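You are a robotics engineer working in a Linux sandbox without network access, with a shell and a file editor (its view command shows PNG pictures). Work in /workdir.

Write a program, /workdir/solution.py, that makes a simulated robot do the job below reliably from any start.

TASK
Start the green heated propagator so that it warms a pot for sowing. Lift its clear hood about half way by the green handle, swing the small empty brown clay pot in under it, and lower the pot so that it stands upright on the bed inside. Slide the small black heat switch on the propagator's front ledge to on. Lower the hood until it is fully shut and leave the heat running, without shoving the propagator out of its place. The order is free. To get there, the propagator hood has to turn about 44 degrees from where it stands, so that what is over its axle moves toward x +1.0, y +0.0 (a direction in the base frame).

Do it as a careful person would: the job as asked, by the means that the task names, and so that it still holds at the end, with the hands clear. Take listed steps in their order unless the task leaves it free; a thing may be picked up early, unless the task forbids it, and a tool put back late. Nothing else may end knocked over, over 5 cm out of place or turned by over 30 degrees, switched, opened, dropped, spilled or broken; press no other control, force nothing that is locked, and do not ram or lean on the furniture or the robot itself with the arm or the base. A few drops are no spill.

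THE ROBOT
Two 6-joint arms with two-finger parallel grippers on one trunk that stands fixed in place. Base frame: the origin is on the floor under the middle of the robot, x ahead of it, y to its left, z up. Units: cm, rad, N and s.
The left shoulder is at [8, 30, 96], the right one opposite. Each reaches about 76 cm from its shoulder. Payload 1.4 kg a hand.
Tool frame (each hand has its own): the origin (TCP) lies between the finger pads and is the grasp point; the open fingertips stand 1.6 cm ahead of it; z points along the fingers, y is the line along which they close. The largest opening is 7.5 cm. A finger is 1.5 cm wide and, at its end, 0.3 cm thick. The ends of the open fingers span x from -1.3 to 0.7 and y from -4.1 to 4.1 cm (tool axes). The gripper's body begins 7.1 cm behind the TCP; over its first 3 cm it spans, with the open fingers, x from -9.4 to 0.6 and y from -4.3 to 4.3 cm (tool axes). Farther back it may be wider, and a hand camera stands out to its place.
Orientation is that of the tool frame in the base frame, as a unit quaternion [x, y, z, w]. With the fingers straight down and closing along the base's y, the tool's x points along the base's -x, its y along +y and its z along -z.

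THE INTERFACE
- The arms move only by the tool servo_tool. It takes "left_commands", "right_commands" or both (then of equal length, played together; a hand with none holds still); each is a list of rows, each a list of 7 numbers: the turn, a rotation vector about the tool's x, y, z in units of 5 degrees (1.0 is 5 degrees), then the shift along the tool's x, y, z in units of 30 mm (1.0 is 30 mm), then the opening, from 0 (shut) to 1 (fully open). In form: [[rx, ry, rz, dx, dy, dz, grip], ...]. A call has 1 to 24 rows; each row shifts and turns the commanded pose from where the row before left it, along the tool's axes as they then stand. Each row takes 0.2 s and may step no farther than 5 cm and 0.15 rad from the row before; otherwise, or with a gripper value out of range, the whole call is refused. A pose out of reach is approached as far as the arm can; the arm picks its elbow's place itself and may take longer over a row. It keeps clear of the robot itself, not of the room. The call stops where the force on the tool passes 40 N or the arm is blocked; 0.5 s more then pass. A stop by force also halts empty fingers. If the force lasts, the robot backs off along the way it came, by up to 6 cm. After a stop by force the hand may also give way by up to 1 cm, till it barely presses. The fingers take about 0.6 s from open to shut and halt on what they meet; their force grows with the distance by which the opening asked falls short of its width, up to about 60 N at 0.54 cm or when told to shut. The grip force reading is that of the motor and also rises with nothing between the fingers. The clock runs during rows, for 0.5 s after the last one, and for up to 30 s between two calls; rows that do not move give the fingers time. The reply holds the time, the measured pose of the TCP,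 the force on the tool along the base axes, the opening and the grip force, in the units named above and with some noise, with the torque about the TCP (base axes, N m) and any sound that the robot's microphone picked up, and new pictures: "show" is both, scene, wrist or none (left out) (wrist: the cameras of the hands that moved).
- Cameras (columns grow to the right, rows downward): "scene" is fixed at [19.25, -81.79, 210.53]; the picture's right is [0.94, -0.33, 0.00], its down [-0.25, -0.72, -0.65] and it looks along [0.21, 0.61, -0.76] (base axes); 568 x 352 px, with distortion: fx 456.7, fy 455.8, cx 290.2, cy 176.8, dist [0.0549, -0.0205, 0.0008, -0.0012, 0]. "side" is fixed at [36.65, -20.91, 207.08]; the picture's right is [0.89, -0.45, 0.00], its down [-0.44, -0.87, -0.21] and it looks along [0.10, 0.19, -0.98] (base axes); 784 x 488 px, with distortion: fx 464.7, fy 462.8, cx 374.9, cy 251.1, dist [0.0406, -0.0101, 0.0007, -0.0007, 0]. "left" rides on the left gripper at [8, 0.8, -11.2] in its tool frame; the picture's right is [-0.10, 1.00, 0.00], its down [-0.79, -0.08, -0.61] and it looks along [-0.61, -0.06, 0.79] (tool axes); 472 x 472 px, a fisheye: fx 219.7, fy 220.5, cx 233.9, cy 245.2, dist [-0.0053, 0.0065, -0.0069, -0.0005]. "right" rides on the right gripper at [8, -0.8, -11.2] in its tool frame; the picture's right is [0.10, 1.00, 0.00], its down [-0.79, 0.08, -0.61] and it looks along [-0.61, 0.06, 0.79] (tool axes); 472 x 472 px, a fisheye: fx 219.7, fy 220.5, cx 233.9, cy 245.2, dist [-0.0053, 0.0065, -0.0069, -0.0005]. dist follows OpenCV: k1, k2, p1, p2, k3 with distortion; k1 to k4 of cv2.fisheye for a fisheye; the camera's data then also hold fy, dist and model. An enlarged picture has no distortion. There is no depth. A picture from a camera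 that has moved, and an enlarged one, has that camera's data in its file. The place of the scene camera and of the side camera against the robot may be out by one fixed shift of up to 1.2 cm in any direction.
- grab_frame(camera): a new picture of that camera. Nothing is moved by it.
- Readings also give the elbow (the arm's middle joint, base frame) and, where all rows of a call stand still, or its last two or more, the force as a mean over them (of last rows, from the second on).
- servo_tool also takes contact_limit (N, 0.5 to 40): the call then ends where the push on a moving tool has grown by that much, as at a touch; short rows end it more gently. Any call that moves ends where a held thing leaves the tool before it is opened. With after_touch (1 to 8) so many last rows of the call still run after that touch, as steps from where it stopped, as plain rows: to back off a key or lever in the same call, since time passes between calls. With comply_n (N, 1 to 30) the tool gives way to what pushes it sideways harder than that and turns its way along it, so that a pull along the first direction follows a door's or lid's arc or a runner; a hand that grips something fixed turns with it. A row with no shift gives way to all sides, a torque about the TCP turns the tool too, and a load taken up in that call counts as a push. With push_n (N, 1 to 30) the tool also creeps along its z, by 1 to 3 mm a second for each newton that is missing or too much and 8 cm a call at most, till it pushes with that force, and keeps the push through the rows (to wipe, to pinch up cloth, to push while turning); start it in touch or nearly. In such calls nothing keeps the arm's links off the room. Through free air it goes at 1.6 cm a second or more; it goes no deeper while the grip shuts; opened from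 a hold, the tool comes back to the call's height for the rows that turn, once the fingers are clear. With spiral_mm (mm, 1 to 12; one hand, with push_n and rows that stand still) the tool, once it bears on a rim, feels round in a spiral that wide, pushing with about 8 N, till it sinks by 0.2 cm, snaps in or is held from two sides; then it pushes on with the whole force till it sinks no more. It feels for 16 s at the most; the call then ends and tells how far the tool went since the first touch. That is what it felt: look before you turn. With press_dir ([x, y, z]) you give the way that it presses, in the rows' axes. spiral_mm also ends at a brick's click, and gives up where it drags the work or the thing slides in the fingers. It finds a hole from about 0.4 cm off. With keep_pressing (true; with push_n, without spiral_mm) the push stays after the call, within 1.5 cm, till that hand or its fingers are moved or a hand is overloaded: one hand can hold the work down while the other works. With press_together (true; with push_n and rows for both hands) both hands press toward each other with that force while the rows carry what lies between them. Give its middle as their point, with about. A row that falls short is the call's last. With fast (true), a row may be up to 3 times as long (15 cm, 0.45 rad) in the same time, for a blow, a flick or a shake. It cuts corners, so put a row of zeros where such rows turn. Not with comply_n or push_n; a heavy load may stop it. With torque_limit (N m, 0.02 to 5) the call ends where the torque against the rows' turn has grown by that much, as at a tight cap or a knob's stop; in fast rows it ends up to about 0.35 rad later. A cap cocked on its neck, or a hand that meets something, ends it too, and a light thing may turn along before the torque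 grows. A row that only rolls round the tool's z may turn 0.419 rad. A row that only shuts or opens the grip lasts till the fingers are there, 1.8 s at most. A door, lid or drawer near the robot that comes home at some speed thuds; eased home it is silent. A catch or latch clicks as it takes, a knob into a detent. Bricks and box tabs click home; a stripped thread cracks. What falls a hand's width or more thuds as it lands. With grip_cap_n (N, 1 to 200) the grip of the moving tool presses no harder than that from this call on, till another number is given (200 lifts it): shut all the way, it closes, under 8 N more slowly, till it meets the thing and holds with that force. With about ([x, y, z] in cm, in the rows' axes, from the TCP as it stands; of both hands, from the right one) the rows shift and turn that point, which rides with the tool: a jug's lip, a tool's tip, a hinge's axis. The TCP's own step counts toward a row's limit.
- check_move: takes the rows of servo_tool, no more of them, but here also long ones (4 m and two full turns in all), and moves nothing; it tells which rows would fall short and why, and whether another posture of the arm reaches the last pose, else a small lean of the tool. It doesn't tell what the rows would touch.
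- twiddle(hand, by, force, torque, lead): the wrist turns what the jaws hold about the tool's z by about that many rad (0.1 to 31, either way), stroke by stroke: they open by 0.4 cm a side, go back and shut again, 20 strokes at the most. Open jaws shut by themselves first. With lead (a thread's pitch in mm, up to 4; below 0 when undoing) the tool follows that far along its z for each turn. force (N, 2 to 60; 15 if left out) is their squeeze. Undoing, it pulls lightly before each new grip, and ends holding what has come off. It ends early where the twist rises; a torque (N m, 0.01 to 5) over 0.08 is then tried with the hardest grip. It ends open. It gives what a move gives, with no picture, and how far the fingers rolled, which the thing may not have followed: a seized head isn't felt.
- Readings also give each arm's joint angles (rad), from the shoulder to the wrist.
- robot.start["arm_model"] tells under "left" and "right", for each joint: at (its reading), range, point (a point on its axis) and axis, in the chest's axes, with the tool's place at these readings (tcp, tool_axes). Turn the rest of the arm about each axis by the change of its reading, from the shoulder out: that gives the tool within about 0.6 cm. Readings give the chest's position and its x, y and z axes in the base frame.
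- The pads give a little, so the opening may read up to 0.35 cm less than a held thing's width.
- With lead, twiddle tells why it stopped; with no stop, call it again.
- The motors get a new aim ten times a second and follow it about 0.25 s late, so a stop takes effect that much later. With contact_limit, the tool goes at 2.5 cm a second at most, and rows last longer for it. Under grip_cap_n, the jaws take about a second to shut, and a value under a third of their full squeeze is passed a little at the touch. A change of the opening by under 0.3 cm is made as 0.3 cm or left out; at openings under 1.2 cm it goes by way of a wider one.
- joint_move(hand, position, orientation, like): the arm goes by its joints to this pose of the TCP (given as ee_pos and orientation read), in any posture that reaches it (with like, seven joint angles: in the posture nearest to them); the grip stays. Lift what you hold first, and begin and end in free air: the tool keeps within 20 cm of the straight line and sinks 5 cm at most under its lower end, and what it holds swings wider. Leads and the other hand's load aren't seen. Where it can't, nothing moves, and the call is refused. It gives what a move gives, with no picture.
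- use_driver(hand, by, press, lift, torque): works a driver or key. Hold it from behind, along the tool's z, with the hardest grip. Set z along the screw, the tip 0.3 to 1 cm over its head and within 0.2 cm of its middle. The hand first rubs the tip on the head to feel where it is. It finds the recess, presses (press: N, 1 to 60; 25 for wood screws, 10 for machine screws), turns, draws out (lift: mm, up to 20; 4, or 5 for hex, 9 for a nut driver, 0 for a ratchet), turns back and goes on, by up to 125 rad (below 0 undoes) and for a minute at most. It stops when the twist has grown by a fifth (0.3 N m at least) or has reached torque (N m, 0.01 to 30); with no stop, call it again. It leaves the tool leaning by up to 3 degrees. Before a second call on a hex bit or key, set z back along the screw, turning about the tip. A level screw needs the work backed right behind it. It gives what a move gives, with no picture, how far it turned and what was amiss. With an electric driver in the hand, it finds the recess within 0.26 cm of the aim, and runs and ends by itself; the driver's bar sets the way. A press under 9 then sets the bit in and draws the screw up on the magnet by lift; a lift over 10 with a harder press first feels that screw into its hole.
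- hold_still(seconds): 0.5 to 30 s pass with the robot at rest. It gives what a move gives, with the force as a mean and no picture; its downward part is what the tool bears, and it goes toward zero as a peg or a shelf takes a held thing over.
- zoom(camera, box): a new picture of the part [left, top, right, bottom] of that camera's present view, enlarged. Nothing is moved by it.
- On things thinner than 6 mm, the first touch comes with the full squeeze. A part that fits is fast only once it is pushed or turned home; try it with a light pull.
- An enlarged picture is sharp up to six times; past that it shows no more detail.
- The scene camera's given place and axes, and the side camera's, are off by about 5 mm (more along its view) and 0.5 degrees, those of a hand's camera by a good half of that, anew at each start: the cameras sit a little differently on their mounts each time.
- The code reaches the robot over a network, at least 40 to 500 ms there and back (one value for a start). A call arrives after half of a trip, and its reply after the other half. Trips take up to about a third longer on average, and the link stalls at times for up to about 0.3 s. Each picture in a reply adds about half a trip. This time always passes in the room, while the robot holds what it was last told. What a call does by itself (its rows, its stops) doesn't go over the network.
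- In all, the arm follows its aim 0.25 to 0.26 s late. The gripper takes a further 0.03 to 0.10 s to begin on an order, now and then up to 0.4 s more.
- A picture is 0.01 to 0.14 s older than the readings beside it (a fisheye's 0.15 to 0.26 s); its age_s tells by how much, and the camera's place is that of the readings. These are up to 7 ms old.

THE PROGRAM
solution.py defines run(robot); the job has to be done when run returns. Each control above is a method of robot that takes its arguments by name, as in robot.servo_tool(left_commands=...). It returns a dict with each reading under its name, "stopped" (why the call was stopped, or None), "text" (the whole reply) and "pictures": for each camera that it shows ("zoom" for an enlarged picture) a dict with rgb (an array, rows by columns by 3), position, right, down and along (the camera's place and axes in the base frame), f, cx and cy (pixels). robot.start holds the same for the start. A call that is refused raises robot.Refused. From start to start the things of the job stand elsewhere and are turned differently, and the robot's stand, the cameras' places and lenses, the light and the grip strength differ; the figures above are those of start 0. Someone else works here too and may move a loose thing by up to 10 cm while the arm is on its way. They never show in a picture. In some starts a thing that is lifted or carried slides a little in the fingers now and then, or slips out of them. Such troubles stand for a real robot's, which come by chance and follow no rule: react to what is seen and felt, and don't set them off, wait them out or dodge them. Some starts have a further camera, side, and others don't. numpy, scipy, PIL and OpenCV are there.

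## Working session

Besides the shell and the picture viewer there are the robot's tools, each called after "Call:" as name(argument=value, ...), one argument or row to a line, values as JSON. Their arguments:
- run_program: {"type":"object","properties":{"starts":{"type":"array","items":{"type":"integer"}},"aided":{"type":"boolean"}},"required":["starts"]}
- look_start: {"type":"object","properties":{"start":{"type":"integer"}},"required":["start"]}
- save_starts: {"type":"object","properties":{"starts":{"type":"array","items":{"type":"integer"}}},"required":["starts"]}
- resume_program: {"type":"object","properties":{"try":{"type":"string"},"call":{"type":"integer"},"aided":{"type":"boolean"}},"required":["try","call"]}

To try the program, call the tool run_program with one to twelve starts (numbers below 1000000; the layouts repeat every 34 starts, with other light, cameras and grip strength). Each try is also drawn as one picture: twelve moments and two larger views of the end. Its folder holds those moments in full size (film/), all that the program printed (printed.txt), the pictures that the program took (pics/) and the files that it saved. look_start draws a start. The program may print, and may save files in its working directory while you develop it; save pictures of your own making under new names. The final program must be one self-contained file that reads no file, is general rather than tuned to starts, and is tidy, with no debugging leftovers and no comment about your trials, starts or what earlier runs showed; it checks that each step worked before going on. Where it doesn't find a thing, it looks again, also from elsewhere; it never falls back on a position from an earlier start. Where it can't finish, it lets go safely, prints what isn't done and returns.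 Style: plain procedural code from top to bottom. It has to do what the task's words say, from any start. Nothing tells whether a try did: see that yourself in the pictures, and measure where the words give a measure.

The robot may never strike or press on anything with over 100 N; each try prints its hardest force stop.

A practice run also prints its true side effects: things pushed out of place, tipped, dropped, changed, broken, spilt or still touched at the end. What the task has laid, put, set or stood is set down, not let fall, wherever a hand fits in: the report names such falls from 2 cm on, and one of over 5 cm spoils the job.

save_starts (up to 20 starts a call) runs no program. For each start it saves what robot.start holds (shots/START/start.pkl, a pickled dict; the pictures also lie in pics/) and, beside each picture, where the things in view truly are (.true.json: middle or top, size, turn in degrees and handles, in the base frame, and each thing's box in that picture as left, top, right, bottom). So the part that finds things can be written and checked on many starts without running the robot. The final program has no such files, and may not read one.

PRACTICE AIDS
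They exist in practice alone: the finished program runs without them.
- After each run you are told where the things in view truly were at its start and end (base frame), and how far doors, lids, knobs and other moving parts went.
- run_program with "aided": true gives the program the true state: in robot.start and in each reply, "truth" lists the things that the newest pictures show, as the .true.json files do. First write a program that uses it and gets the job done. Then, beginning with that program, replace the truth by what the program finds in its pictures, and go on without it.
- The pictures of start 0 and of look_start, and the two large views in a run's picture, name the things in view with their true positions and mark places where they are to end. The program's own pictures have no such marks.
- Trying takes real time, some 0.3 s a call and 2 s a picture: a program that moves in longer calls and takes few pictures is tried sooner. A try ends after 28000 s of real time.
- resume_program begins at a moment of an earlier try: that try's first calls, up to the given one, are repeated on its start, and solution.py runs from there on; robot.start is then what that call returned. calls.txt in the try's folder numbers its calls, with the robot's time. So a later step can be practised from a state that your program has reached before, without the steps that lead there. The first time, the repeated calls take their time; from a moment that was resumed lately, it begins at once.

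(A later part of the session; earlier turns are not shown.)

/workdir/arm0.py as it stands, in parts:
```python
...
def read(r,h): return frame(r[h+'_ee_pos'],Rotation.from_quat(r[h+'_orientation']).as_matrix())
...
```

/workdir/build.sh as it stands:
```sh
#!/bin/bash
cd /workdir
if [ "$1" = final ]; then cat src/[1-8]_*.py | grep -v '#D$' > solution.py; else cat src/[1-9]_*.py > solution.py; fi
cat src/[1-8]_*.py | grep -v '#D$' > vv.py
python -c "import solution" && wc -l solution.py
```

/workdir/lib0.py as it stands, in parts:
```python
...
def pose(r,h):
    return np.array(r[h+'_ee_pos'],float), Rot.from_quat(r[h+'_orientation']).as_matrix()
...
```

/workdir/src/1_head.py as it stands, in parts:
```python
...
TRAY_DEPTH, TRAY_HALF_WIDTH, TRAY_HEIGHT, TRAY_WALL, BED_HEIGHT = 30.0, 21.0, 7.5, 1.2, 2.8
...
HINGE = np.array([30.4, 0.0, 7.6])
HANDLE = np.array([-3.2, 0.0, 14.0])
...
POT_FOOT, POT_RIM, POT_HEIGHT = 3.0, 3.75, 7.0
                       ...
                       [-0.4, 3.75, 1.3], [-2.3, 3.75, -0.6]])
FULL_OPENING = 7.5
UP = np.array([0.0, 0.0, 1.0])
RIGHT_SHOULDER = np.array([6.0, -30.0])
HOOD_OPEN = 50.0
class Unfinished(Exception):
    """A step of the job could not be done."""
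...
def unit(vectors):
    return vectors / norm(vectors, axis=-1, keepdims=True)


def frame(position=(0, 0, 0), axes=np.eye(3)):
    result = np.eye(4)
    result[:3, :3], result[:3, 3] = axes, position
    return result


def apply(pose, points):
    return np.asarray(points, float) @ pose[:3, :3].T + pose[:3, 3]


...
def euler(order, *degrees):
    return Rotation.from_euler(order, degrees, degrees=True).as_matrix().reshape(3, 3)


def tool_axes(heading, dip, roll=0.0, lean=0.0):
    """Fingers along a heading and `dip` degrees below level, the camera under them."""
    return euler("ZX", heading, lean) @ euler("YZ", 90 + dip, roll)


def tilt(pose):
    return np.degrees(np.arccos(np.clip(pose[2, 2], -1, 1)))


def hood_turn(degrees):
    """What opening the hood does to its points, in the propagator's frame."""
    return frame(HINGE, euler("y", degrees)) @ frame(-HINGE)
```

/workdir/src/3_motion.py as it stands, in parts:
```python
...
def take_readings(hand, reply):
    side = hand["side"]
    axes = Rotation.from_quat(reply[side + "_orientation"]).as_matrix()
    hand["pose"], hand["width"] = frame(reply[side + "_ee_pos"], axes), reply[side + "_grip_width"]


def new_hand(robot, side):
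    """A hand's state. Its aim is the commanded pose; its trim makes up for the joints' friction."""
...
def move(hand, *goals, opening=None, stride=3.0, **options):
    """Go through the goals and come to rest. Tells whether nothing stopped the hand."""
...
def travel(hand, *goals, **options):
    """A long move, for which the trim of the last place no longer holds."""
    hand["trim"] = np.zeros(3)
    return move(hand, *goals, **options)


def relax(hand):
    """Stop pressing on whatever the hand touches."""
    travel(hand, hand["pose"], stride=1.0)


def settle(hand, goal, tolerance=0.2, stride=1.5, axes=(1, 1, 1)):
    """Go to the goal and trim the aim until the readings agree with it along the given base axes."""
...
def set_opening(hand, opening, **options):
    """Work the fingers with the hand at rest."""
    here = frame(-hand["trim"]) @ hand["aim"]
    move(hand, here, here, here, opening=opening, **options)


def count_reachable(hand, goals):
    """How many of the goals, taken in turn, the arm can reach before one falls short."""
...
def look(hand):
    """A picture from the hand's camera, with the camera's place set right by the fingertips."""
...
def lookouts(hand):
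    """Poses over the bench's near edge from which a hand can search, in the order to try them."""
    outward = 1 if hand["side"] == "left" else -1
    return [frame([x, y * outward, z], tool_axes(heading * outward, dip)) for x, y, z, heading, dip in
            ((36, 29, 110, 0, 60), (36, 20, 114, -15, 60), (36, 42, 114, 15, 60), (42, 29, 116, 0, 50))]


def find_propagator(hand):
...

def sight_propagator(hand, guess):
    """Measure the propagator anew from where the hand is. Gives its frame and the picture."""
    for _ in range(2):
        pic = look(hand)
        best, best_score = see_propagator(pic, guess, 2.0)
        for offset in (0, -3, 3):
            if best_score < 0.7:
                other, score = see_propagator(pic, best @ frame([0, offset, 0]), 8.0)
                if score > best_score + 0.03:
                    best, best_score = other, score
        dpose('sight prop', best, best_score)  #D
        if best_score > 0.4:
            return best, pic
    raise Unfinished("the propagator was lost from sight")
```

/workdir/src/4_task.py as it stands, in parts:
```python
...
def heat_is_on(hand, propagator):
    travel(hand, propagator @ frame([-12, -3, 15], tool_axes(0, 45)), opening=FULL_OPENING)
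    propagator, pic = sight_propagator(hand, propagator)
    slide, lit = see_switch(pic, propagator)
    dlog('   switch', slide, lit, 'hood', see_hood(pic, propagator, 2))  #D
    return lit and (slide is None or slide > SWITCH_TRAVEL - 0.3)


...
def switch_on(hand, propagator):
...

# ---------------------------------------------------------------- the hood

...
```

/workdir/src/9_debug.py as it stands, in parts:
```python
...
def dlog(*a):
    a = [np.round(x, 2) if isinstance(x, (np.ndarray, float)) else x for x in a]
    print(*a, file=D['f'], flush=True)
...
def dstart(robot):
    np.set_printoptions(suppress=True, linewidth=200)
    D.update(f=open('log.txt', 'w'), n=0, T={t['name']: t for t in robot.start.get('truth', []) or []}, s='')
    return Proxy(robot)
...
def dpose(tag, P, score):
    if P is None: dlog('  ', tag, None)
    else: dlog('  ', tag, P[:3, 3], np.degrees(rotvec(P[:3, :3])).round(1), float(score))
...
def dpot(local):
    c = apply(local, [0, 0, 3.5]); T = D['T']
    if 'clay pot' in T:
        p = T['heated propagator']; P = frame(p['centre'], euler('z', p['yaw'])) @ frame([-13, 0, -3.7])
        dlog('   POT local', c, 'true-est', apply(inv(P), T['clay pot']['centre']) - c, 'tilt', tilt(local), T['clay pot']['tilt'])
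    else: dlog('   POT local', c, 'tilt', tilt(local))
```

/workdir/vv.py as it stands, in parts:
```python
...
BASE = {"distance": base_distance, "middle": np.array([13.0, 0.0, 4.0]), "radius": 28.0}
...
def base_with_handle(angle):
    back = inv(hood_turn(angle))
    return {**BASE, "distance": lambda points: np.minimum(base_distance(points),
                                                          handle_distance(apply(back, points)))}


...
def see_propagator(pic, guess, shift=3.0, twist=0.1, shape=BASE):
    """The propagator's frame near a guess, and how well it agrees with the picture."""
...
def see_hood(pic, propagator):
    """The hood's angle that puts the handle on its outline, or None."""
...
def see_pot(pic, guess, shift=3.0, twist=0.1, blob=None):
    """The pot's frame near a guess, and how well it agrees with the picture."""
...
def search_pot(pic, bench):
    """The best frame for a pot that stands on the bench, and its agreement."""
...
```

```bash
cd /workdir && python - <<'E'
p='src/3_motion.py';s=open(p).read()
s=s.replace('''    hand["pose"], hand["width"] = frame(reply[side + "_ee_pos"], axes), reply[side + "_grip_width"]
''','''    hand["pose"] = frame(reply[side + "_ee_pos"], axes)
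    hand["width"], hand["squeeze"] = reply[side + "_grip_width"], reply[side + "_gripper_force"]
''')
s=s.replace("def sight_propagator(hand, guess):","def sight_propagator(hand, guess, shape=BASE):")
s=s.replace("see_propagator(pic, guess, 2.0)","see_propagator(pic, guess, 2.0, 0.1, shape)")
s=s.replace("best @ frame([0, offset, 0]), 8.0)","best @ frame([0, offset, 0]), 8.0, 0.1, shape)")
open(p,'w').write(s)
p='src/4_task.py';s=open(p).read()
s=s[:s.index('# ---------------------------------------------------------------- the hood')]
open(p,'w').write(s.rstrip('\n')+'\n\n')
E
cat > src/5_hood.py <<'E'

# ---------------------------------------------------------------- the hood

def handle_pose(angle, back=0.0):
    """Fingers over and under the handle of the hood that stands at `angle`."""
    return frame(apply(hood_turn(angle), HANDLE) + [0.2 - back, 0, 0], tool_axes(0, angle / 12, 90))


def hood_angle(hand, propagator):
    """The hood's angle, told by the hand at its handle."""
    x, _, z = apply(inv(propagator), hand["pose"][:3, 3]) - HINGE
    return np.degrees(np.arctan2(z, -x) - np.arctan2((HANDLE - HINGE)[2], (HINGE - HANDLE)[0]))


def find_hood(hand, propagator):
    """The hood's angle, told by the camera of the free hand."""
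    for place in ([-12, 0, 14], [-18, 0, 21], [-18, 5, 28]):
        travel(hand, propagator @ frame(place, tool_axes(0, 5, 90)), opening=4.0)
        seen, pic = sight_propagator(hand, propagator, base_with_handle(0))
        angle = see_hood(pic, seen)
        if angle is not None:
            return angle
    raise Unfinished("the hood's handle was not found")


def grip_handle(hand):
    """Shut the fingers lightly. Tells whether the handle is between them."""
    set_opening(hand, HANDLE_GRIP)
    return hand["squeeze"] > 4


def take_handle(hand, propagator, angle):
    """Bring the fingers round the handle. Gives the propagator's frame as measured from there."""
    travel(hand, propagator @ handle_pose(angle, 9), opening=4.0)
    for back in (4, 0):
        propagator, _ = sight_propagator(hand, propagator, base_with_handle(angle))
        settle(hand, propagator @ handle_pose(angle, back), 0.25 + back / 4)
    return propagator


def release_handle(hand):
    relax(hand)
    set_opening(hand, 3.5)
    move(hand, hand["pose"] @ frame([0, 0, -8]), stride=1.2)


def swing_hood(hand, propagator, end, stride=1.5):
    """Lead the handle along its arc, a piece at a time, and stop where it does not follow."""
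    start = hood_angle(hand, propagator)
    angles = np.linspace(start, end, int(abs(end - start) * 0.6 / stride) + 2)[1:]
    for piece in np.array_split(angles, int(abs(end - start) / 18) + 1):
        move(hand, *[propagator @ handle_pose(angle) for angle in piece])
        dlog('   hood angle', hood_angle(hand, propagator))  #D
        if abs(hood_angle(hand, propagator) - piece[-1]) > 8:
            return


def lift_hood(hand, propagator):
    """Lift the hood in a loose hold, which cannot drag the propagator, and grip it up there."""
    angle = 0.0
    for _ in range(3):
        seen = take_handle(hand, propagator, angle)
        if grip_handle(hand):
            set_opening(hand, HANDLE_LOOSE)
            swing_hood(hand, seen, HOOD_OPEN)
            missing = HOOD_OPEN - hood_angle(hand, seen)
            if missing > 1.5:
                swing_hood(hand, seen, HOOD_OPEN + min(missing, 5.0))
            look(hand)  #D
            if grip_handle(hand) and hood_angle(hand, seen) > HOOD_OPEN - 4:
                return seen
        release_handle(hand)
        angle = max(find_hood(hand, propagator), 0.0)
    raise Unfinished("the hood did not come up")


def lower_hood(hand, propagator):
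    """Draw the gripped handle down, ease the hood home in a loose hold and see that it is shut."""
    seen = propagator
    for attempt in range(3):
        if hood_angle(hand, seen) > 14:
            swing_hood(hand, seen, 12)
        set_opening(hand, HANDLE_LOOSE)
        swing_hood(hand, propagator, 4, 1.0)
        swing_hood(hand, propagator, -3 - 2 * attempt, 0.35)
        release_handle(hand)
        angle = find_hood(hand, propagator)
        if angle < 0.9:
            return
        seen = take_handle(hand, propagator, angle)
        grip_handle(hand)
    release_handle(hand)
    raise Unfinished("the hood did not shut")

E
cat > src/6_pot.py <<'E'

# ---------------------------------------------------------------- the pot

def bearing(pose):
    """The heading from the right shoulder to a frame, in degrees."""
    x, y = pose[:2, 3] - RIGHT_SHOULDER
    return np.degrees(np.arctan2(y, x))


def outward(pose, swivel=0.0):
    """The frame, turned about its z until its x points away from the right shoulder."""
    left = unit(np.cross(pose[:3, 2], euler("z", bearing(pose) + swivel)[:, 0]))
    return frame(pose[:3, 3], np.column_stack([np.cross(left, pose[:3, 2]), left, pose[:3, 2]]))


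def last_in_reach(hand, choices, poses):
    """The last of the choices whose pose the arm reaches with a little to spare, else the first."""
    count = count_reachable(hand, [frame(euler("z", bearing(pose)) @ [0.8, 0, 0]) @ pose for pose in poses])
    dlog('   choice', choices[max(count - 1, 0)], count)  #D
    return choices[max(count - 1, 0)]


def wall_pose(pot, dip, above=0.0, back=0.0):
    """The tool's pose with one finger in the pot, just clear of its rim, and one to its right."""
    depth = 0.7 + dip / 25
    tip = [depth / np.tan(np.radians(dip)) / 2 - 0.2 - back, -3.15, POT_HEIGHT - depth + above]
    return outward(pot, -8) @ frame(tip, tool_axes(0, dip, lean=6)) @ frame([-0.5, 0, -1.6])


def find_pot(hand, bench):
    for lookout in lookouts(hand):
        travel(hand, lookout, opening=FULL_OPENING)
        pot, score = search_pot(look(hand), bench)
        dpose('search pot', pot, score)  #D
        if score > 0.7:
            return pot
    raise Unfinished("no upright pot was found on the bench")


def sight_pot(hand, guess):
    """The pot's frame, measured anew near a guess; None where it is not seen there."""
    pot, score = see_pot(look(hand), guess)
    dpose('sight pot', pot, score)  #D
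    return pot if score > 0.6 and norm((pot - guess)[:3, 3]) < 4 else None


def holds_pot(hand):
    return hand["opening"] == 0 and hand["width"] > 0.15


def sight_held(hand, held):
    """The pot's frame in the tool's axes, or None where it is no longer safe in the fingers."""
    pic, best, best_score = look(hand), None, 0.6
    for pitch in (0, -20, 20):
        if holds_pot(hand) and best_score < 0.8:
            pot, score = see_pot(pic, hand["pose"] @ frame(axes=euler("y", pitch)) @ held, 3.0, 0.4)
            dpose('sight held', pot, score)  #D
            if score > best_score and apply(inv(pot) @ hand["pose"], FINGERTIP)[2] < POT_HEIGHT - 0.8:
                best, best_score = inv(hand["pose"]) @ pot, score
    if best is not None: dpose('tool in pot', carry_pose(best, frame([7, -30, 0]), 0, 0) @ frame(axes=euler('y', -90)) - frame([7, -30, 0]) + np.eye(4), hand["width"])  #D
    return best


def pick_pot(hand, pot):
    """Take the pot by its wall. Gives the frame in which it stands, or None."""
    dips = range(20, 41, 4)
    dip = last_in_reach(hand, dips, [wall_pose(pot, dip, 6) for dip in dips])
    travel(hand, wall_pose(pot, dip, 9, 7), opening=3.6)
    for above, tolerance in ((4.0, 0.4), (0.0, 0.25)):
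        pot = sight_pot(hand, pot)
        if pot is None:
            return None
        move(hand, wall_pose(pot, dip, 3.5 + 0.6 * above))
        settle(hand, wall_pose(pot, dip, above), tolerance, 1.0)
    pot = sight_pot(hand, pot)
    if pot is None or norm((wall_pose(pot, dip) - hand["pose"])[:3, 3]) > 1.0:
        return None
    dpose('tool in grasp', inv(wall_pose(pot, dip)) @ hand["pose"], 0)  #D
    set_opening(hand, 1.5)
    set_opening(hand, 0.0)
    return pot if holds_pot(hand) else None


def carry_pose(held, place, lean, swivel):
    """The tool's pose that has the held pot over `place`, leaning back by `lean` degrees."""
    axis = held[:3, 2]
    ahead = unit(np.cross([0, 1, 0], axis))
    squared = frame(held[:3, 3], np.column_stack([ahead, np.cross(axis, ahead), axis]))
    leaning = frame(UP * POT_FOOT * np.sin(np.radians(lean)), euler("y", -lean))
    return outward(place, swivel) @ leaning @ inv(squared)


def carry(hand, held, places, swivel, stride):
    """Take the pot from place to place, leaning it no more than the arm's reach calls for.
    Gives how it then sits in the fingers, or None where it did not get there."""
    leans = range(42, -1, -2)
    for place in places:
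        lean = last_in_reach(hand, leans, [carry_pose(held, place, lean, swivel) for lean in leans])
        arrived = travel(hand, carry_pose(held, place, lean, swivel), stride=stride)
        held = sight_held(hand, held) if arrived else None
        if held is None:
            break
    return held


def at_height(pose, height):
    return frame(UP * (height - pose[2, 3])) @ pose


def bed_spot(inset):
    """A place at the bed's level, `inset` from the tray's front and from its right side."""
    return frame([inset, inset - TRAY_HALF_WIDTH, BED_HEIGHT])


def bring_pot(hand, pot, propagator):
    """Carry the pot to the tray's side, over its wall and down to the bed. Tells whether it is there."""
    low, high = pot[2, 3] + 5.5, pot[2, 3] + TRAY_HEIGHT + 5.0
    beside, corner = propagator @ frame([10, -TRAY_HALF_WIDTH - 10, 0]), propagator @ bed_spot(0)
    way = [at_height(pot, low), at_height(beside, low), at_height(beside, high), at_height(corner, high)]
    held = carry(hand, inv(hand["pose"]) @ pot, way, 0, 1.8)
    if held is None:
        return False
    propagator, _ = sight_propagator(hand, propagator)
    dpot(inv(propagator) @ hand["pose"] @ held)  #D
    insets = (6.7, 7.5, 8.5, 9.5)
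    inset = last_in_reach(hand, insets, [carry_pose(held, propagator @ bed_spot(inset), 12, -12)
                                         for inset in insets])
    spot = propagator @ bed_spot(inset)
    held = carry(hand, held, [at_height(spot, high)], -12, 1.2)
    if held is None:
        return False
    dpot(inv(propagator) @ hand["pose"] @ held)  #D
    for above in (2.5, 0.0):
        leans = range(42, -1, -2)
        place = frame(UP * above) @ spot
        lean = last_in_reach(hand, leans, [carry_pose(held, place, lean, -12) for lean in leans])
        travel(hand, carry_pose(held, place, lean, -12), stride=0.5)
        dpot(inv(propagator) @ hand["pose"] @ held)  #D
    return (inv(spot) @ hand["pose"] @ held)[2, 3] < 3.5


def lower_until_it_stands(hand):
    """The soft arm hangs below its aim while it bears the pot, and stays above it afterward."""
    for _ in range(12):
        height = hand["pose"][2, 3]
        travel(hand, frame(-UP * 0.9) @ hand["aim"], stride=0.35)
        if not holds_pot(hand) or hand["pose"][2, 3] > max(height - 0.25, hand["aim"][2, 3] + 0.3):
            return


def let_go_of_pot(hand):
    if holds_pot(hand):
        lower_until_it_stands(hand)
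    relax(hand)
    if hand["opening"] < 1.6:
        set_opening(hand, 1.6)
        set_opening(hand, 3.2)
    clear = frame(UP * 4) @ hand["pose"] @ frame([0, 0, -5.0])
    move(hand, clear, stride=0.8)
    move(hand, clear @ frame([0, 0, -6.0]))


def pot_is_on_bed(hand, propagator):
    for swivel in (0, -15):
        travel(hand, outward(propagator @ bed_spot(8), swivel) @ frame([-18, 0, 18], tool_axes(0, 38)))
        propagator, pic = sight_propagator(hand, propagator)
        pot, score = see_pot(pic, propagator @ bed_spot(8))
        pot = inv(propagator) @ pot
        dpose('placed', pot, score)  #D
        dpot(pot)  #D
        x, y, z = pot[:3, 3]
        inside = min(x, TRAY_DEPTH - x, TRAY_HALF_WIDTH - abs(y)) > POT_FOOT
        if score > 0.55 and inside and tilt(pot) < 10 and abs(z - BED_HEIGHT) < 1.5:
            return True
    return False


def move_pot(hand, propagator):
    travel(hand, lookouts(hand)[0])
    propagator, _ = sight_propagator(hand, propagator)
    for _ in range(6):
        pot = pick_pot(hand, find_pot(hand, propagator[2, 3]))
        picked_at, brought = hand["pose"], False
        try:
            brought = pot is not None and bring_pot(hand, pot, propagator)
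        finally:
            if holds_pot(hand) and not brought:
                travel(hand, at_height(picked_at, hand["pose"][2, 3] + 3), frame(UP) @ picked_at, stride=1.2)
            over_tray = apply(inv(propagator), hand["pose"][:3, 3])[1] > -TRAY_HALF_WIDTH - 6
            let_go_of_pot(hand)
        if over_tray and pot_is_on_bed(hand, propagator):
            return
        dlog('RETRY')  #D
    raise Unfinished("the pot did not get to the bed")

E
cat > src/7_run.py <<'E'

# ---------------------------------------------------------------- the job

def run(robot):
    robot = dstart(robot)  #D
    left, right = new_hand(robot, "left"), new_hand(robot, "right")
    undone = ["switch the heat on", "stand the pot on the bed", "shut the hood over it"]
    try:
        for hand in (left, right):
            look(hand)
            travel(hand, frame([-5, 0, 1]) @ hand["pose"])
        propagator = find_propagator(left)
        switch_on(left, propagator)
        undone.remove("switch the heat on")
        at_handle = lift_hood(left, propagator)
        try:
            move_pot(right, propagator)
            undone.remove("stand the pot on the bed")
        finally:
            travel(right, lookouts(right)[0])
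            lower_hood(left, at_handle)
            undone.remove("shut the hood over it")
        switch_on(left, propagator)
        travel(left, lookouts(left)[0])
    except (Unfinished, robot.Refused) as trouble:
        print(f"Stopped: {trouble}. Not done: {', '.join(undone)}.")
        dlog('STOPPED', trouble)  #D
E
python - <<'E'
p='/workdir/src/1_head.py';s=open(p).read()
s=s.replace("FULL_OPENING = 7.5\n","FINGERTIP = np.array([0.5, 0.0, 1.6])\nFULL_OPENING, HANDLE_LOOSE, HANDLE_GRIP = 7.5, 1.35, 0.8\n")
open(p,'w').write(s)
E
./build.sh
cat > sm.py <<'E'
import sys,glob,re,os
for d in sorted(glob.glob(f'runs/{sys.argv[1]}_*'),key=lambda s:int(s.split('start')[1])):
    t=open(d+'/log.txt').read()
    sc=lambda tag:[float(x) for x in re.findall(tag+r' \[.*\] ([\d.]+)\n',t)] or [9]
    g=re.findall(r'grip_handle.* w=([\d.]+) gf=([\d.]+)',t)
    hood=[float(x) for x in re.findall(r'TRUE hood (-?[\d.]+)',t)] or [0]
    print(os.path.basename(d),'t',re.findall(r' t=(\d+)',t)[-1],'hoodmax',max(hood),'grip',g,'switch',re.findall(r'switch (\S+ \w+)',t),'hood seen',re.findall(r'hood hits (\S+ \S+)',t),
      '\n    min prop',min(sc('sight prop')),'search pot',sc('search pot'),'min pot',min(sc('sight pot')),'held',min(sc('sight held')),'w',sc('tool in pot')[::4],'choices',' '.join(re.findall(r'choice (\S+)',t)),
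      '\n    placed',re.findall(r'placed (.*)',t),'RETRY',t.count('RETRY'),'reach',t.count('out of reach'),'left',t.count('left the tool')//2,re.findall('STOPPED.*',t))
E
sed -i "s/, 'hood', see_hood(pic, propagator, 2))/)/" src/4_task.py; ./build.sh
```

```text
880 solution.py
880 solution.py
```

Call:
run_program(
  starts=[0,10,15,28,9,4],
  aided=true,
)

```text
start 0: the program ran to its end; ended at 189 s after 117 calls; force stops 0; side effects: none; picture: runs/013_start0/film.png
truly, at the start (base frame, cm): propagator hood middle [70.7, 23.0, 102.8], turned to -0.0 degrees (shut 0.0, open 100.0); clay pot middle [57.4, -34.0, 90.5], turned 144.0 degrees; propagator bed top [71.0, 23.0, 89.8], turned 0.0 degrees; heat switch middle [54.0, 17.5, 92.9], slid to 0.0 (shut 0.0, open 1.4); broad bean seed middle [53.6, -9.1, 87.7], turned -13.0 degrees; broad bean seed middle [56.4, -9.1, 87.7], turned 2.0 degrees; bean saucer middle [55.0, -8.0, 88.0], turned 0.0 degrees; broad bean seed middle [53.6, -6.9, 87.7], turned 3.0 degrees; broad bean seed middle [56.4, -6.9, 87.7], turned -12.0 degrees; heated propagator middle [69.0, 23.0, 90.7], turned 0.0 degrees; vent slider middle [71.0, 20.5, 106.7], slid to 0.0 (shut 0.0, open 4.8); top chest drawer middle [69.3, 55.0, 74.4], slid to 0.0 (shut 0.0, open 44.5); right store cupboard door middle [50.7, -42.7, 49.0], turned to 0.0 degrees (shut 0.0, open 108.0); soaking saucer middle [59.0, 68.0, 89.0], turned 0.0 degrees
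truly, at the end (base frame, cm): propagator hood middle [66.8, 23.0, 102.8], turned to -0.0 degrees (shut 0.0, open 100.0); clay pot middle [60.9, 10.0, 93.3], turned 169.0 degrees; propagator bed top [67.1, 23.0, 89.8], turned -2.0 degrees; heat switch middle [49.9, 16.5, 92.9], slid to 1.4 (shut 0.0, open 1.4); vent slider middle [67.0, 20.5, 106.7], slid to 0.0 (shut 0.0, open 4.8); broad bean seed middle [53.6, -9.1, 87.7], turned -13.0 degrees; broad bean seed middle [53.6, -6.9, 87.7], turned 3.0 degrees; bean saucer middle [55.0, -8.0, 88.0], turned 0.0 degrees; broad bean seed middle [56.4, -9.1, 87.7], turned 2.0 degrees; heated propagator middle [65.1, 23.0, 90.7], turned -2.0 degrees; broad bean seed middle [56.4, -6.9, 87.7], turned -12.0 degrees
truly, parts that move: propagator hood turns from 0 (shut) to 100 (open) degrees: -0 at the start, -0 to 47.8 on the way, -0 at the end; heat switch slides from 0 (shut) to 14 (open) mm: 0 at the start, 0 to 14 on the way, 14 at the end; vent slider slides from 0 (shut) to 48 (open) mm: 0 at the start, 0 to 0 on the way, 0 at the end; top chest drawer slides from 0 (shut) to 445 (open) mm: 0 at the start, 0 to 0 on the way, 0 at the end; right store cupboard door turns from 0 (shut) to 108 (open) degrees: 0 at the start, 0 to 0 on the way, 0 at the end

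start 10: the program ran to its end; ended at 101 s after 82 calls; force stops 0; side effects: none; picture: runs/013_start10/film.png
truly, at the start (base frame, cm): propagator hood middle [70.7, 33.0, 102.8], turned to -0.0 degrees (shut 0.0, open 100.0); clay pot middle [55.7, -27.8, 90.5], turned -99.0 degrees; propagator bed top [71.0, 33.0, 89.8], turned 0.0 degrees; heat switch middle [54.0, 27.5, 92.9], slid to 0.0 (shut 0.0, open 1.4); heated propagator middle [69.0, 33.0, 90.7], turned 0.0 degrees; broad bean seed middle [53.6, 3.1, 87.7], turned 3.0 degrees; broad bean seed middle [56.4, 3.1, 87.7], turned -12.0 degrees; bean saucer middle [55.0, 2.0, 88.0], turned 0.0 degrees; broad bean seed middle [53.6, 0.9, 87.7], turned -13.0 degrees; broad bean seed middle [56.4, 0.9, 87.7], turned 2.0 degrees; vent slider middle [71.0, 30.5, 106.7], slid to 0.0 (shut 0.0, open 4.8); right store cupboard door middle [50.7, -32.7, 49.0], turned to 0.0 degrees (shut 0.0, open 108.0); left store cupboard door middle [50.7, 12.3, 49.0], turned to 0.0 degrees (shut 0.0, open 108.0)
truly, at the end (base frame, cm): propagator hood middle [81.3, 33.1, 111.6], turned to 45.9 degrees (shut 0.0, open 100.0); clay pot middle [55.7, -27.8, 90.5], turned -99.0 degrees; propagator bed top [70.9, 33.0, 89.8], turned 0.0 degrees; heat switch middle [53.9, 26.2, 92.9], slid to 1.4 (shut 0.0, open 1.4); heated propagator middle [68.9, 33.0, 90.7], turned 0.0 degrees; broad bean seed middle [53.6, 3.1, 87.7], turned 3.0 degrees; broad bean seed middle [56.4, 3.1, 87.7], turned -12.0 degrees; bean saucer middle [55.0, 2.0, 88.0], turned 0.0 degrees; broad bean seed middle [53.6, 0.9, 87.7], turned -13.0 degrees; broad bean seed middle [56.4, 0.9, 87.7], turned 2.0 degrees; vent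 slider middle [84.3, 30.5, 114.1], slid to 0.0 (shut 0.0, open 4.8); right store cupboard door middle [50.7, -32.7, 49.0], turned to 0.0 degrees (shut 0.0, open 108.0)
truly, parts that move: propagator hood turns from 0 (shut) to 100 (open) degrees: -0 at the start, -0 to 48.8 on the way, 45.9 at the end; heat switch slides from 0 (shut) to 14 (open) mm: 0 at the start, 0 to 14 on the way, 14 at the end; vent slider slides from 0 (shut) to 48 (open) mm: 0 at the start, 0 to 0 on the way, 0 at the end; right store cupboard door turns from 0 (shut) to 108 (open) degrees: 0 at the start, 0 to 0 on the way, 0 at the end; left store cupboard door turns from 0 (shut) to 108 (open) degrees: 0 at the start, 0 to 0 on the way, 0 at the end; top chest drawer slides from 0 (shut) to 445 (open) mm: 0 at the start, 0 to 0 on the way, 0 at the end
Stopped: the hood did not come up. Not done: stand the pot on the bed, shut the hood over it.

start 15: the program ran to its end; ended at 192 s after 154 calls; force stops 0; side effects: none; picture: runs/013_start15/film.png
truly, at the start (base frame, cm): propagator hood middle [70.7, 28.0, 102.8], turned to -0.0 degrees (shut 0.0, open 100.0); clay pot middle [65.3, -33.0, 90.5], turned -144.0 degrees; propagator bed top [71.0, 28.0, 89.8], turned 0.0 degrees; heat switch middle [54.0, 22.5, 92.9], slid to 0.0 (shut 0.0, open 1.4); broad bean seed middle [53.6, -4.1, 87.7], turned -13.0 degrees; broad bean seed middle [56.4, -4.1, 87.7], turned 2.0 degrees; bean saucer middle [55.0, -3.0, 88.0], turned 0.0 degrees; broad bean seed middle [53.6, -1.9, 87.7], turned 3.0 degrees; broad bean seed middle [56.4, -1.9, 87.7], turned -12.0 degrees; heated propagator middle [69.0, 28.0, 90.7], turned 0.0 degrees; right store cupboard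 door middle [50.7, -37.7, 49.0], turned to 0.0 degrees (shut 0.0, open 108.0); vent slider middle [71.0, 25.5, 106.7], slid to 0.0 (shut 0.0, open 4.8)
truly, at the end (base frame, cm): propagator hood middle [70.8, 28.0, 102.8], turned to -0.0 degrees (shut 0.0, open 100.0); clay pot middle [62.8, 14.1, 93.3], turned -111.0 degrees; propagator bed top [71.1, 28.0, 89.8], turned 0.0 degrees; heat switch middle [54.1, 21.0, 92.9], slid to 1.4 (shut 0.0, open 1.4); vent slider middle [71.1, 25.5, 106.7], slid to 0.0 (shut 0.0, open 4.8); broad bean seed middle [53.6, -4.1, 87.7], turned -13.0 degrees; bean saucer middle [55.0, -3.0, 88.0], turned 0.0 degrees; broad bean seed middle [56.4, -4.1, 87.7], turned 2.0 degrees; broad bean seed middle [53.6, -1.9, 87.7], turned 3.0 degrees; heated propagator middle [69.1, 28.0, 90.7], turned 0.0 degrees; broad bean seed middle [56.4, -1.9, 87.7], turned -12.0 degrees
truly, parts that move: propagator hood turns from 0 (shut) to 100 (open) degrees: -0 at the start, -0 to 47.6 on the way, -0 at the end; heat switch slides from 0 (shut) to 14 (open) mm: 0 at the start, 0 to 14 on the way, 14 at the end; right store cupboard door turns from 0 (shut) to 108 (open) degrees: 0 at the start, 0 to 0 on the way, 0 at the end; vent slider slides from 0 (shut) to 48 (open) mm: 0 at the start, 0 to 0 on the way, 0 at the end; top chest drawer slides from 0 (shut) to 445 (open) mm: 0 at the start, 0 to 0 on the way, 0 at the end

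start 28: the program ran to its end; ended at 114 s after 72 calls; force stops 0; side effects: none; picture: runs/013_start28/film.png
truly, at the start (base frame, cm): propagator hood middle [70.7, 23.0, 102.8], turned to -0.0 degrees (shut 0.0, open 100.0); clay pot middle [68.9, -36.3, 90.5], turned 25.0 degrees; propagator bed top [71.0, 23.0, 89.8], turned 0.0 degrees; heat switch middle [54.0, 17.5, 92.9], slid to 0.0 (shut 0.0, open 1.4); broad bean seed middle [53.6, -9.1, 87.7], turned -13.0 degrees; broad bean seed middle [56.4, -9.1, 87.7], turned 2.0 degrees; bean saucer middle [55.0, -8.0, 88.0], turned 0.0 degrees; broad bean seed middle [53.6, -6.9, 87.7], turned 3.0 degrees; broad bean seed middle [56.4, -6.9, 87.7], turned -12.0 degrees; heated propagator middle [69.0, 23.0, 90.7], turned 0.0 degrees; vent slider middle [71.0, 20.5, 106.7], slid to 0.0 (shut 0.0, open 4.8); top chest drawer middle [69.3, 55.0, 74.4], slid to 0.0 (shut 0.0, open 44.5); soaking saucer middle [59.0, 68.0, 89.0], turned 0.0 degrees; right store cupboard door middle [50.7, -42.7, 49.0], turned to 0.0 degrees (shut 0.0, open 108.0)
truly, at the end (base frame, cm): propagator hood middle [80.0, 23.1, 111.1], turned to 41.0 degrees (shut 0.0, open 100.0); clay pot middle [68.9, -36.3, 90.5], turned 25.0 degrees; propagator bed top [71.0, 23.1, 89.8], turned 0.0 degrees; heat switch middle [54.0, 16.2, 92.9], slid to 1.4 (shut 0.0, open 1.4); heated propagator middle [69.0, 23.1, 90.7], turned 0.0 degrees; broad bean seed middle [53.6, -9.1, 87.7], turned -13.0 degrees; broad bean seed middle [53.6, -6.9, 87.7], turned 3.0 degrees; bean saucer middle [55.0, -8.0, 88.0], turned 0.0 degrees; broad bean seed middle [56.4, -9.1, 87.7], turned 2.0 degrees; broad bean seed middle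 [56.4, -6.9, 87.7], turned -12.0 degrees; vent slider middle [82.8, 20.5, 113.9], slid to 0.0 (shut 0.0, open 4.8)
truly, parts that move: propagator hood turns from 0 (shut) to 100 (open) degrees: -0 at the start, -0 to 48.2 on the way, 41 at the end; heat switch slides from 0 (shut) to 14 (open) mm: 0 at the start, 0 to 14 on the way, 14 at the end; vent slider slides from 0 (shut) to 48 (open) mm: 0 at the start, 0 to 0 on the way, 0 at the end; top chest drawer slides from 0 (shut) to 445 (open) mm: 0 at the start, 0 to 0 on the way, 0 at the end; right store cupboard door turns from 0 (shut) to 108 (open) degrees: 0 at the start, 0 to 0 on the way, 0 at the end
Stopped: the hood did not come up. Not done: stand the pot on the bed, shut the hood over it.

start 9: the program ran to its end; ended at 193 s after 153 calls; force stops 0; side effects: none; picture: runs/013_start9/film.png
truly, at the start (base frame, cm): propagator hood middle [70.7, 18.0, 102.8], turned to -0.0 degrees (shut 0.0, open 100.0); clay pot middle [60.9, -44.0, 90.5], turned 99.0 degrees; propagator bed top [71.0, 18.0, 89.8], turned 0.0 degrees; heat switch middle [54.0, 12.5, 92.9], slid to 0.0 (shut 0.0, open 1.4); broad bean seed middle [53.6, -14.1, 87.7], turned -13.0 degrees; broad bean seed middle [53.6, -11.9, 87.7], turned 3.0 degrees; bean saucer middle [55.0, -13.0, 88.0], turned 0.0 degrees; broad bean seed middle [56.4, -14.1, 87.7], turned 2.0 degrees; broad bean seed middle [56.4, -11.9, 87.7], turned -12.0 degrees; heated propagator middle [69.0, 18.0, 90.7], turned 0.0 degrees; soaking saucer middle [59.0, 63.0, 89.0], turned 0.0 degrees; top chest drawer middle [69.3, 50.0, 74.4], slid to 0.0 (shut 0.0, open 44.5); vent slider middle [71.0, 15.5, 106.7], slid to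 0.0 (shut 0.0, open 4.8); right store cupboard door middle [50.7, -47.7, 49.0], turned to 0.0 degrees (shut 0.0, open 108.0); second chest drawer middle [69.3, 50.0, 60.9], slid to 0.0 (shut 0.0, open 44.5)
truly, at the end (base frame, cm): propagator hood middle [69.4, 18.1, 102.8], turned to -0.0 degrees (shut 0.0, open 100.0); clay pot middle [64.7, 6.5, 93.3], turned 125.0 degrees; propagator bed top [69.6, 18.1, 89.8], turned -1.0 degrees; heat switch middle [52.5, 11.5, 92.9], slid to 1.4 (shut 0.0, open 1.4); broad bean seed middle [53.6, -14.1, 87.7], turned -13.0 degrees; broad bean seed middle [53.6, -11.9, 87.7], turned 3.0 degrees; bean saucer middle [55.0, -13.0, 88.0], turned 0.0 degrees; broad bean seed middle [56.4, -14.1, 87.7], turned 2.0 degrees; broad bean seed middle [56.4, -11.9, 87.7], turned -12.0 degrees; vent slider middle [69.6, 15.6, 106.7], slid to 0.0 (shut 0.0, open 4.8); heated propagator middle [67.6, 18.1, 90.7], turned -1.0 degrees
truly, parts that move: propagator hood turns from 0 (shut) to 100 (open) degrees: -0 at the start, -0 to 47.9 on the way, -0 at the end; heat switch slides from 0 (shut) to 14 (open) mm: 0 at the start, 0 to 14 on the way, 14 at the end; top chest drawer slides from 0 (shut) to 445 (open) mm: 0 at the start, 0 to 0 on the way, 0 at the end; vent slider slides from 0 (shut) to 48 (open) mm: 0 at the start, 0 to 0 on the way, 0 at the end; right store cupboard door turns from 0 (shut) to 108 (open) degrees: 0 at the start, 0 to 0 on the way, 0 at the end; second chest drawer slides from 0 (shut) to 445 (open) mm: 0 at the start, 0 to 0 on the way, 0 at the end

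start 4: the program ran to its end; ended at 174 s after 134 calls; force stops 0; side effects: none; picture: runs/013_start4/film.png
truly, at the start (base frame, cm): propagator hood middle [70.7, 23.0, 102.8], turned to -0.0 degrees (shut 0.0, open 100.0); clay pot middle [54.3, -37.1, 90.5], turned -134.0 degrees; heat switch middle [54.0, 17.5, 92.9], slid to 0.0 (shut 0.0, open 1.4); broad bean seed middle [53.6, -9.1, 87.7], turned -13.0 degrees; broad bean seed middle [56.4, -9.1, 87.7], turned 2.0 degrees; bean saucer middle [55.0, -8.0, 88.0], turned 0.0 degrees; broad bean seed middle [53.6, -6.9, 87.7], turned 3.0 degrees; broad bean seed middle [56.4, -6.9, 87.7], turned -12.0 degrees; heated propagator middle [69.0, 23.0, 90.7], turned 0.0 degrees; vent slider middle [71.0, 20.5, 106.7], slid to 0.0 (shut 0.0, open 4.8); top chest drawer middle [69.3, 55.0, 74.4], slid to 0.0 (shut 0.0, open 44.5); soaking saucer middle [59.0, 68.0, 89.0], turned 0.0 degrees; right store cupboard door middle [50.7, -42.7, 49.0], turned to 0.0 degrees (shut 0.0, open 108.0)
truly, at the end (base frame, cm): propagator hood middle [71.0, 23.0, 102.8], turned to -0.0 degrees (shut 0.0, open 100.0); clay pot middle [65.0, 12.1, 93.3], turned -71.0 degrees; propagator bed top [71.3, 23.0, 89.8], turned 0.0 degrees; heat switch middle [54.3, 16.0, 92.9], slid to 1.4 (shut 0.0, open 1.4); broad bean seed middle [53.6, -9.1, 87.7], turned -13.0 degrees; vent slider middle [71.3, 20.5, 106.7], slid to 0.0 (shut 0.0, open 4.8); broad bean seed middle [53.6, -6.9, 87.7], turned 3.0 degrees; bean saucer middle [55.0, -8.0, 88.0], turned 0.0 degrees; broad bean seed middle [56.4, -9.1, 87.7], turned 2.0 degrees; broad bean seed middle [56.4, -6.9, 87.7], turned -12.0 degrees; heated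 propagator middle [69.3, 23.0, 90.7], turned 0.0 degrees
truly, parts that move: propagator hood turns from 0 (shut) to 100 (open) degrees: -0 at the start, -0 to 49.5 on the way, -0 at the end; heat switch slides from 0 (shut) to 14 (open) mm: 0 at the start, 0 to 14 on the way, 14 at the end; vent slider slides from 0 (shut) to 48 (open) mm: 0 at the start, 0 to 0 on the way, 0 at the end; top chest drawer slides from 0 (shut) to 445 (open) mm: 0 at the start, 0 to 0 on the way, 0 at the end; right store cupboard door turns from 0 (shut) to 108 (open) degrees: 0 at the start, 0 to 0 on the way, 0 at the end
```

```bash
cd /workdir && python sm.py 013
```

```text
013_start0 t 189 hoodmax 47.8 grip [('0.92', '12.2'), ('0.88', '0.7'), ('0.96', '10.7'), ('0.8', '5.3')] switch ['0.13 False', '1.55 True', '1.53 True'] hood seen ['50.06 47.0', '121.88 0.0'] 
    min prop 0.71 search pot [0.9] min pot 0.93 held 0.91 w [0.84, 0.84] choices 40 0 0 6 0 8.5 18 12 10 
    placed ['[  8.78 -13.35   2.93] [ 0.7 -1.1 -0.5] 0.71'] RETRY 0 reach 1 left 0 []
013_start4 t 174 hoodmax 49.5 grip [('0.93', '6.7'), ('1.08', '23.1')] switch ['0.0 False', '1.55 True', '1.58 True'] hood seen ['93.49 0.0'] 
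    min prop 0.7 search pot [0.89, 0.91] min pot 0.95 held 0.92 w [0.84, 0.87] choices 40 0 0 6 40 0 0 6 0 8.5 18 12 12 
    placed ['[  8.52 -11.14   2.92] [ 0.5 -0.8 -0.1] 0.91'] RETRY 1 reach 1 left 0 []
013_start9 t 193 hoodmax 47.9 grip [('0.94', '11.0'), ('0.9', '0.5'), ('0.94', '36.4'), ('0.9', '0.6'), ('0.94', '16.9'), ('0.82', '5.1')] switch ['0.18 False', '1.55 True', '1.55 True'] hood seen ['56.53 47.0', '58.8 45.5', '72.66 0.0'] 
    min prop 0.73 search pot [0.86, 0.91] min pot 0.89 held 0.91 w [0.9, 0.78] choices 40 0 40 0 0 4 0 9.5 16 10 8 
    placed ['[  9.31 -12.41   3.21] [-0.7 -0.6  0.3] 0.83'] RETRY 1 reach 0 left 1 []
013_start10 t 100 hoodmax 48.8 grip [('0.94', '11.0'), ('0.89', '0.5'), ('0.94', '9.3'), ('0.89', '0.7'), ('0.94', '8.3'), ('0.89', '0.3')] switch ['0.03 False', '1.58 True'] hood seen ['43.33 48.75', '46.46 48.25', '45.57 38.5'] 
    min prop 0.68 search pot [9] min pot 9 held 9 w [9] choices  
    placed [] RETRY 0 reach 0 left 0 ['STOPPED the hood did not come up']
013_start15 t 192 hoodmax 47.6 grip [('0.92', '9.5'), ('0.9', '0.8'), ('0.94', '36.7'), ('0.88', '0.3'), ('0.94', '10.3'), ('0.8', '4.8')] switch ['0.15 False', '1.68 True', '1.63 True'] hood seen ['56.92 46.25', '56.23 47.25', '86.5 0.0'] 
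    min prop 0.73 search pot [0.9, 0.86] min pot 0.94 held 0.91 w [0.8, 0.8] choices 40 0 40 0 4 10 2 6.7 20 12 12 
    placed ['[  6.55 -14.12   2.88] [ 0.8 -1.1 -0.4] 0.76'] RETRY 1 reach 1 left 1 []
013_start28 t 113 hoodmax 48.2 grip [('0.93', '11.2'), ('0.87', '0.9'), ('0.7', '0.1'), ('0.9', '35.8'), ('0.84', '0.6')] switch ['0.15 False', '1.65 True'] hood seen ['49.43 39.5', '44.01 47.0', '63.97 46.0'] 
    min prop 0.41 search pot [9] min pot 9 held 9 w [9] choices  
    placed [] RETRY 0 reach 0 left 0 ['STOPPED the hood did not come up']
```

```bash
cd /workdir && cat > hl.sh <<'E'
#!/bin/bash
grep -A1 -E "^#.*(_hood|_handle|<lift|<lower_h)" runs/$1/log.txt | grep -v '^--' | sed 's/np.float64//g; s/ pot \[.*//; s/trim \[0. 0. 0.\]//; s/ sw 1.4//; s/set_opening/so/;s/<lift_h[a-z]*//;s/<lower_h[a-z]*//' | grep -v "pic left" | cut -c1-${2:-170}
E
chmod +x hl.sh; ./hl.sh 013_start0; grep "pic left" runs/013_start0/log.txt | tail -9; grep "pic left lift" runs/013_start*/log.txt
```

```text
#28 t=41 l travel<take_handle at [ 44.83  22.93 101.81] lag [ 0.05 -0.09  0.32]  F=[ 0 -1  4] w=4.0 gf=0.1   
   sight prop [55.78 23.11 88.17] [-1.  -1.5  1.1] 0.86
#30 t=44 l settle<take_handle at [ 48.23  23.21 101.99] lag [-0.2   0.01 -0.  ]  F=[-3  1  0] w=4.0 gf=0.0   
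   sight prop [55.79 23.05 88.1 ] [-0.9 -1.6  1.2] 0.9
#32 t=46 l settle<take_handle at [ 52.12  23.14 102.21] lag [-0.28 -0.06  0.2 ]  F=[-3  2  1] w=4.0 gf=0.2   
#33 t=47 l settle<take_handle at [ 52.39  23.16 102.02] lag [-0.29 -0.11  0.21] trim [ 0.3  0.1 -0.2] F=[-3  0  1] w=4.0 gf=0.1   
#34 t=49 l so<grip_handle at [ 52.44  23.22 101.9 ] lag [-0.24 -0.05  0.09] trim [ 0.3  0.1 -0.2] F=[-4  1  2] w=0.92 gf=12.2   
#35 t=52 l so at [ 52.43  23.17 101.93] lag [-0.25 -0.1   0.12] trim [ 0.3  0.1 -0.2] F=[0 0 0] w=1.32 gf=0.1   
#36 t=54 l swing_hood at [ 55.57  23.31 108.81] lag [-0.08 -0.17 -2.43] trim [ 0.3  0.1 -0.2] F=[-2  0 -4] w=1.34 gf=0.9   
      TRUE hood 11.5 prop [69.0, 23.1, 90.7] 0.0
#37 t=56 l swing_hood at [ 61.01  23.39 118.06] lag [-0.21 -0.33 -1.4 ] trim [ 0.3  0.1 -0.2] F=[-5  0 -4] w=1.36 gf=0.7   
      TRUE hood 29.7 prop [69.0, 23.1, 90.7] 0.0
#38 t=59 l swing_hood at [ 68.72  23.47 124.87] lag [-0.19 -0.51 -0.86] trim [ 0.3  0.1 -0.2] F=[-8  2 -5] w=1.34 gf=0.4   
      TRUE hood 47.2 prop [69.0, 23.1, 90.7] 0.0
#40 t=61 l so<grip_handle at [ 68.8   23.47 124.68] lag [-0.11 -0.51 -1.05] trim [ 0.3  0.1 -0.2] F=[-5  0 -3] w=0.88 gf=0.7   
      TRUE hood 47.3 prop [69.0, 23.1, 90.7] 0.0
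#41 t=63 l travel<relax<release_handle at [ 68.86  23.34 124.59] lag [ 0.06 -0.13 -0.09]  F=[ 4 -1  2] w=0.88 gf=0.6   
#42 t=65 l so<release_handle at [ 68.74  23.39 125.22] lag [-0.06 -0.08  0.54]  F=[1 0 2] w=3.48 gf=0.0   
      TRUE hood 47.1 prop [69.0, 23.1, 90.7] 0.0
#43 t=67 l release_handle at [ 61.11  23.37 125.1 ] lag [ 0.36  0.02 -0.54]  F=[ 5 -1  2] w=3.48 gf=0.0   
      TRUE hood 46.8 prop [69.0, 23.1, 90.7] 0.0
#44 t=70 l travel<find_hood at [ 44.84  22.96 101.66] lag [ 0.06 -0.06  0.17]  F=[1 0 3] w=3.98 gf=0.0   
   sight prop [55.8  22.87 88.21] [-0.8 -1.5  1.1] 0.84
#46 t=74 l travel<take_handle at [ 59.04  22.41 124.61] lag [-0.44 -0.1   0.14]  F=[-6  2 -3] w=3.98 gf=0.2   
   sight prop [56.53 22.99 87.92] [-0.4 -2.   1.2] 0.9
#48 t=77 l settle<take_handle at [ 63.26  23.33 124.97] lag [-0.36 -0.05  0.24]  F=[-5  1 -3] w=3.98 gf=0.1   
   sight prop [56.52 22.89 87.76] [-0.3 -2.2  1.4] 0.93
#50 t=79 l settle<take_handle at [ 67.06  23.26 125.17] lag [-0.39 -0.12  0.42]  F=[-8  2 -5] w=3.98 gf=0.0   
#51 t=80 l settle<take_handle at [ 67.43  23.37 124.54] lag [-0.42 -0.13  0.22] trim [ 0.4  0.1 -0.4] F=[-5  0 -3] w=3.98 gf=0.1   
#52 t=82 l so<grip_handle at [ 67.45  23.37 124.54] lag [-0.4  -0.13  0.22] trim [ 0.4  0.1 -0.4] F=[-6  0  0] w=0.96 gf=10.7   
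#53 t=85 l so at [ 67.43  23.31 124.57] lag [-0.42 -0.19  0.25] trim [ 0.4  0.1 -0.4] F=[ 0 -1  0] w=1.36 gf=0.0   
#54 t=86 l swing_hood at [ 69.07  23.32 124.96] lag [-0.28 -0.22 -0.34] trim [ 0.4  0.1 -0.4] F=[-8  2 -5] w=1.36 gf=0.3   
      TRUE hood 47.5 prop [69.0, 23.1, 90.7] 0.0
#56 t=89 l so<grip_handle at [ 69.19  23.32 124.76] lag [-0.16 -0.22 -0.54] trim [ 0.4  0.1 -0.4] F=[-3  0 -2] w=0.8 gf=5.3   
      TRUE hood 47.7 prop [68.9, 23.1, 90.7] 0.0
#103 t=157 l swing_hood at [ 62.93  23.09 119.8 ] lag [ 0.27 -0.25 -0.15] trim [ 0.4  0.1 -0.4] F=[ 6 -2  2] w=0.8 gf=4.8   
      TRUE hood 34.2 prop [68.9, 23.1, 90.7] 0.0
#104 t=159 l swing_hood at [ 58.69  23.08 116.49] lag [ 0.39 -0.12  2.06] trim [ 0.4  0.1 -0.4] F=[8 0 1] w=0.78 gf=3.9   
      TRUE hood 26.7 prop [67.7, 23.1, 90.7] 0.0
#105 t=161 l swing_hood at [ 55.15  23.06 113.21] lag [-0.02 -0.03  5.08] trim [ 0.4  0.1 -0.4] F=[7 0 2] w=0.78 gf=3.6   
      TRUE hood 20.3 prop [66.4, 23.0, 90.7] -1.0
#106 t=163 l so at [ 55.02  23.07 113.25] lag [-0.15 -0.02  5.12] trim [ 0.4  0.1 -0.4] F=[4 1 3] w=1.36 gf=0.0   
      TRUE hood 19.8 prop [66.4, 23.0, 90.7] 0.0
#107 t=166 l swing_hood at [ 53.44  23.12 110.44] lag [-0.37  0.09  6.88] trim [ 0.4  0.1 -0.4] F=[2 0 6] w=1.36 gf=0.0   
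      TRUE hood 14.6 prop [66.4, 23.1, 90.7] -1.0
#108 t=172 l swing_hood at [ 52.86  23.13 109.03] lag [-0.29  0.14  9.6 ] trim [ 0.4  0.1 -0.4] F=[-5  0  5] w=1.32 gf=0.0   
      TRUE hood 12.2 prop [66.4, 23.1, 90.7] -1.0
#109 t=174 l swing_hood at [ 52.36  23.13 107.33] lag [-0.79  0.14  7.9 ] trim [ 0.4  0.1 -0.4] F=[-5  1  6] w=1.32 gf=0.1   
      TRUE hood 9.4 prop [66.5, 23.1, 90.7] -1.0
#110 t=177 l travel<relax<release_handle at [ 52.13  23.23 107.73] lag [-0.23  0.1   0.4 ]  F=[ 2  0 -3] w=1.4 gf=0.7   
      TRUE hood 9.0 prop [66.5, 23.1, 90.7] -1.0
#111 t=179 l so<release_handle at [ 51.93  23.33 108.23] lag [-0.43  0.2   0.9 ]  F=[-2 -1 -2] w=3.48 gf=0.1   
      TRUE hood 8.3 prop [66.8, 23.1, 90.7] -1.0
#112 t=180 l release_handle at [ 51.92  23.19 108.26] lag [7.48 0.17 2.82]  F=[ 0 -1 -4] w=3.48 gf=0.0  ['left hand out of reach, approached as far as the arm can: row 1 
#113 t=182 l travel<find_hood at [ 44.17  22.59 100.87] lag [ 0.18 -0.07 -0.41]  F=[3 0 0] w=3.98 gf=0.0  ['heard: thud'] 
      TRUE hood -0.0 prop [65.1, 23.0, 90.7] -2.0
   sight prop [51.85 23.07 88.12] [-0.9 -1.5 -0.4] 0.86
#29 pic left sight_propagator<take_handle<lift_hood 
#31 pic left sight_propagator<take_handle<lift_hood 
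#39 pic left lift_hood 
#45 pic left sight_propagator<find_hood<lift_hood 
#47 pic left sight_propagator<take_handle<lift_hood 
#49 pic left sight_propagator<take_handle<lift_hood 
#55 pic left lift_hood 
#114 pic left sight_propagator<find_hood<lower_hood 
#116 pic left sight_propagator<heat_is_on<switch_on 
runs/013_start0/log.txt:#39 pic left lift_hood 
runs/013_start0/log.txt:#55 pic left lift_hood 
runs/013_start10/log.txt:#44 pic left lift_hood 
runs/013_start10/log.txt:#60 pic left lift_hood 
runs/013_start10/log.txt:#76 pic left lift_hood 
runs/013_start15/log.txt:#39 pic left lift_hood 
runs/013_start15/log.txt:#55 pic left lift_hood 
runs/013_start15/log.txt:#71 pic left lift_hood 
runs/013_start28/log.txt:#38 pic left lift_hood 
runs/013_start28/log.txt:#66 pic left lift_hood 
runs/013_start4/log.txt:#37 pic left lift_hood 
runs/013_start9/log.txt:#39 pic left lift_hood 
runs/013_start9/log.txt:#55 pic left lift_hood 
runs/013_start9/log.txt:#71 pic left lift_hood 
```

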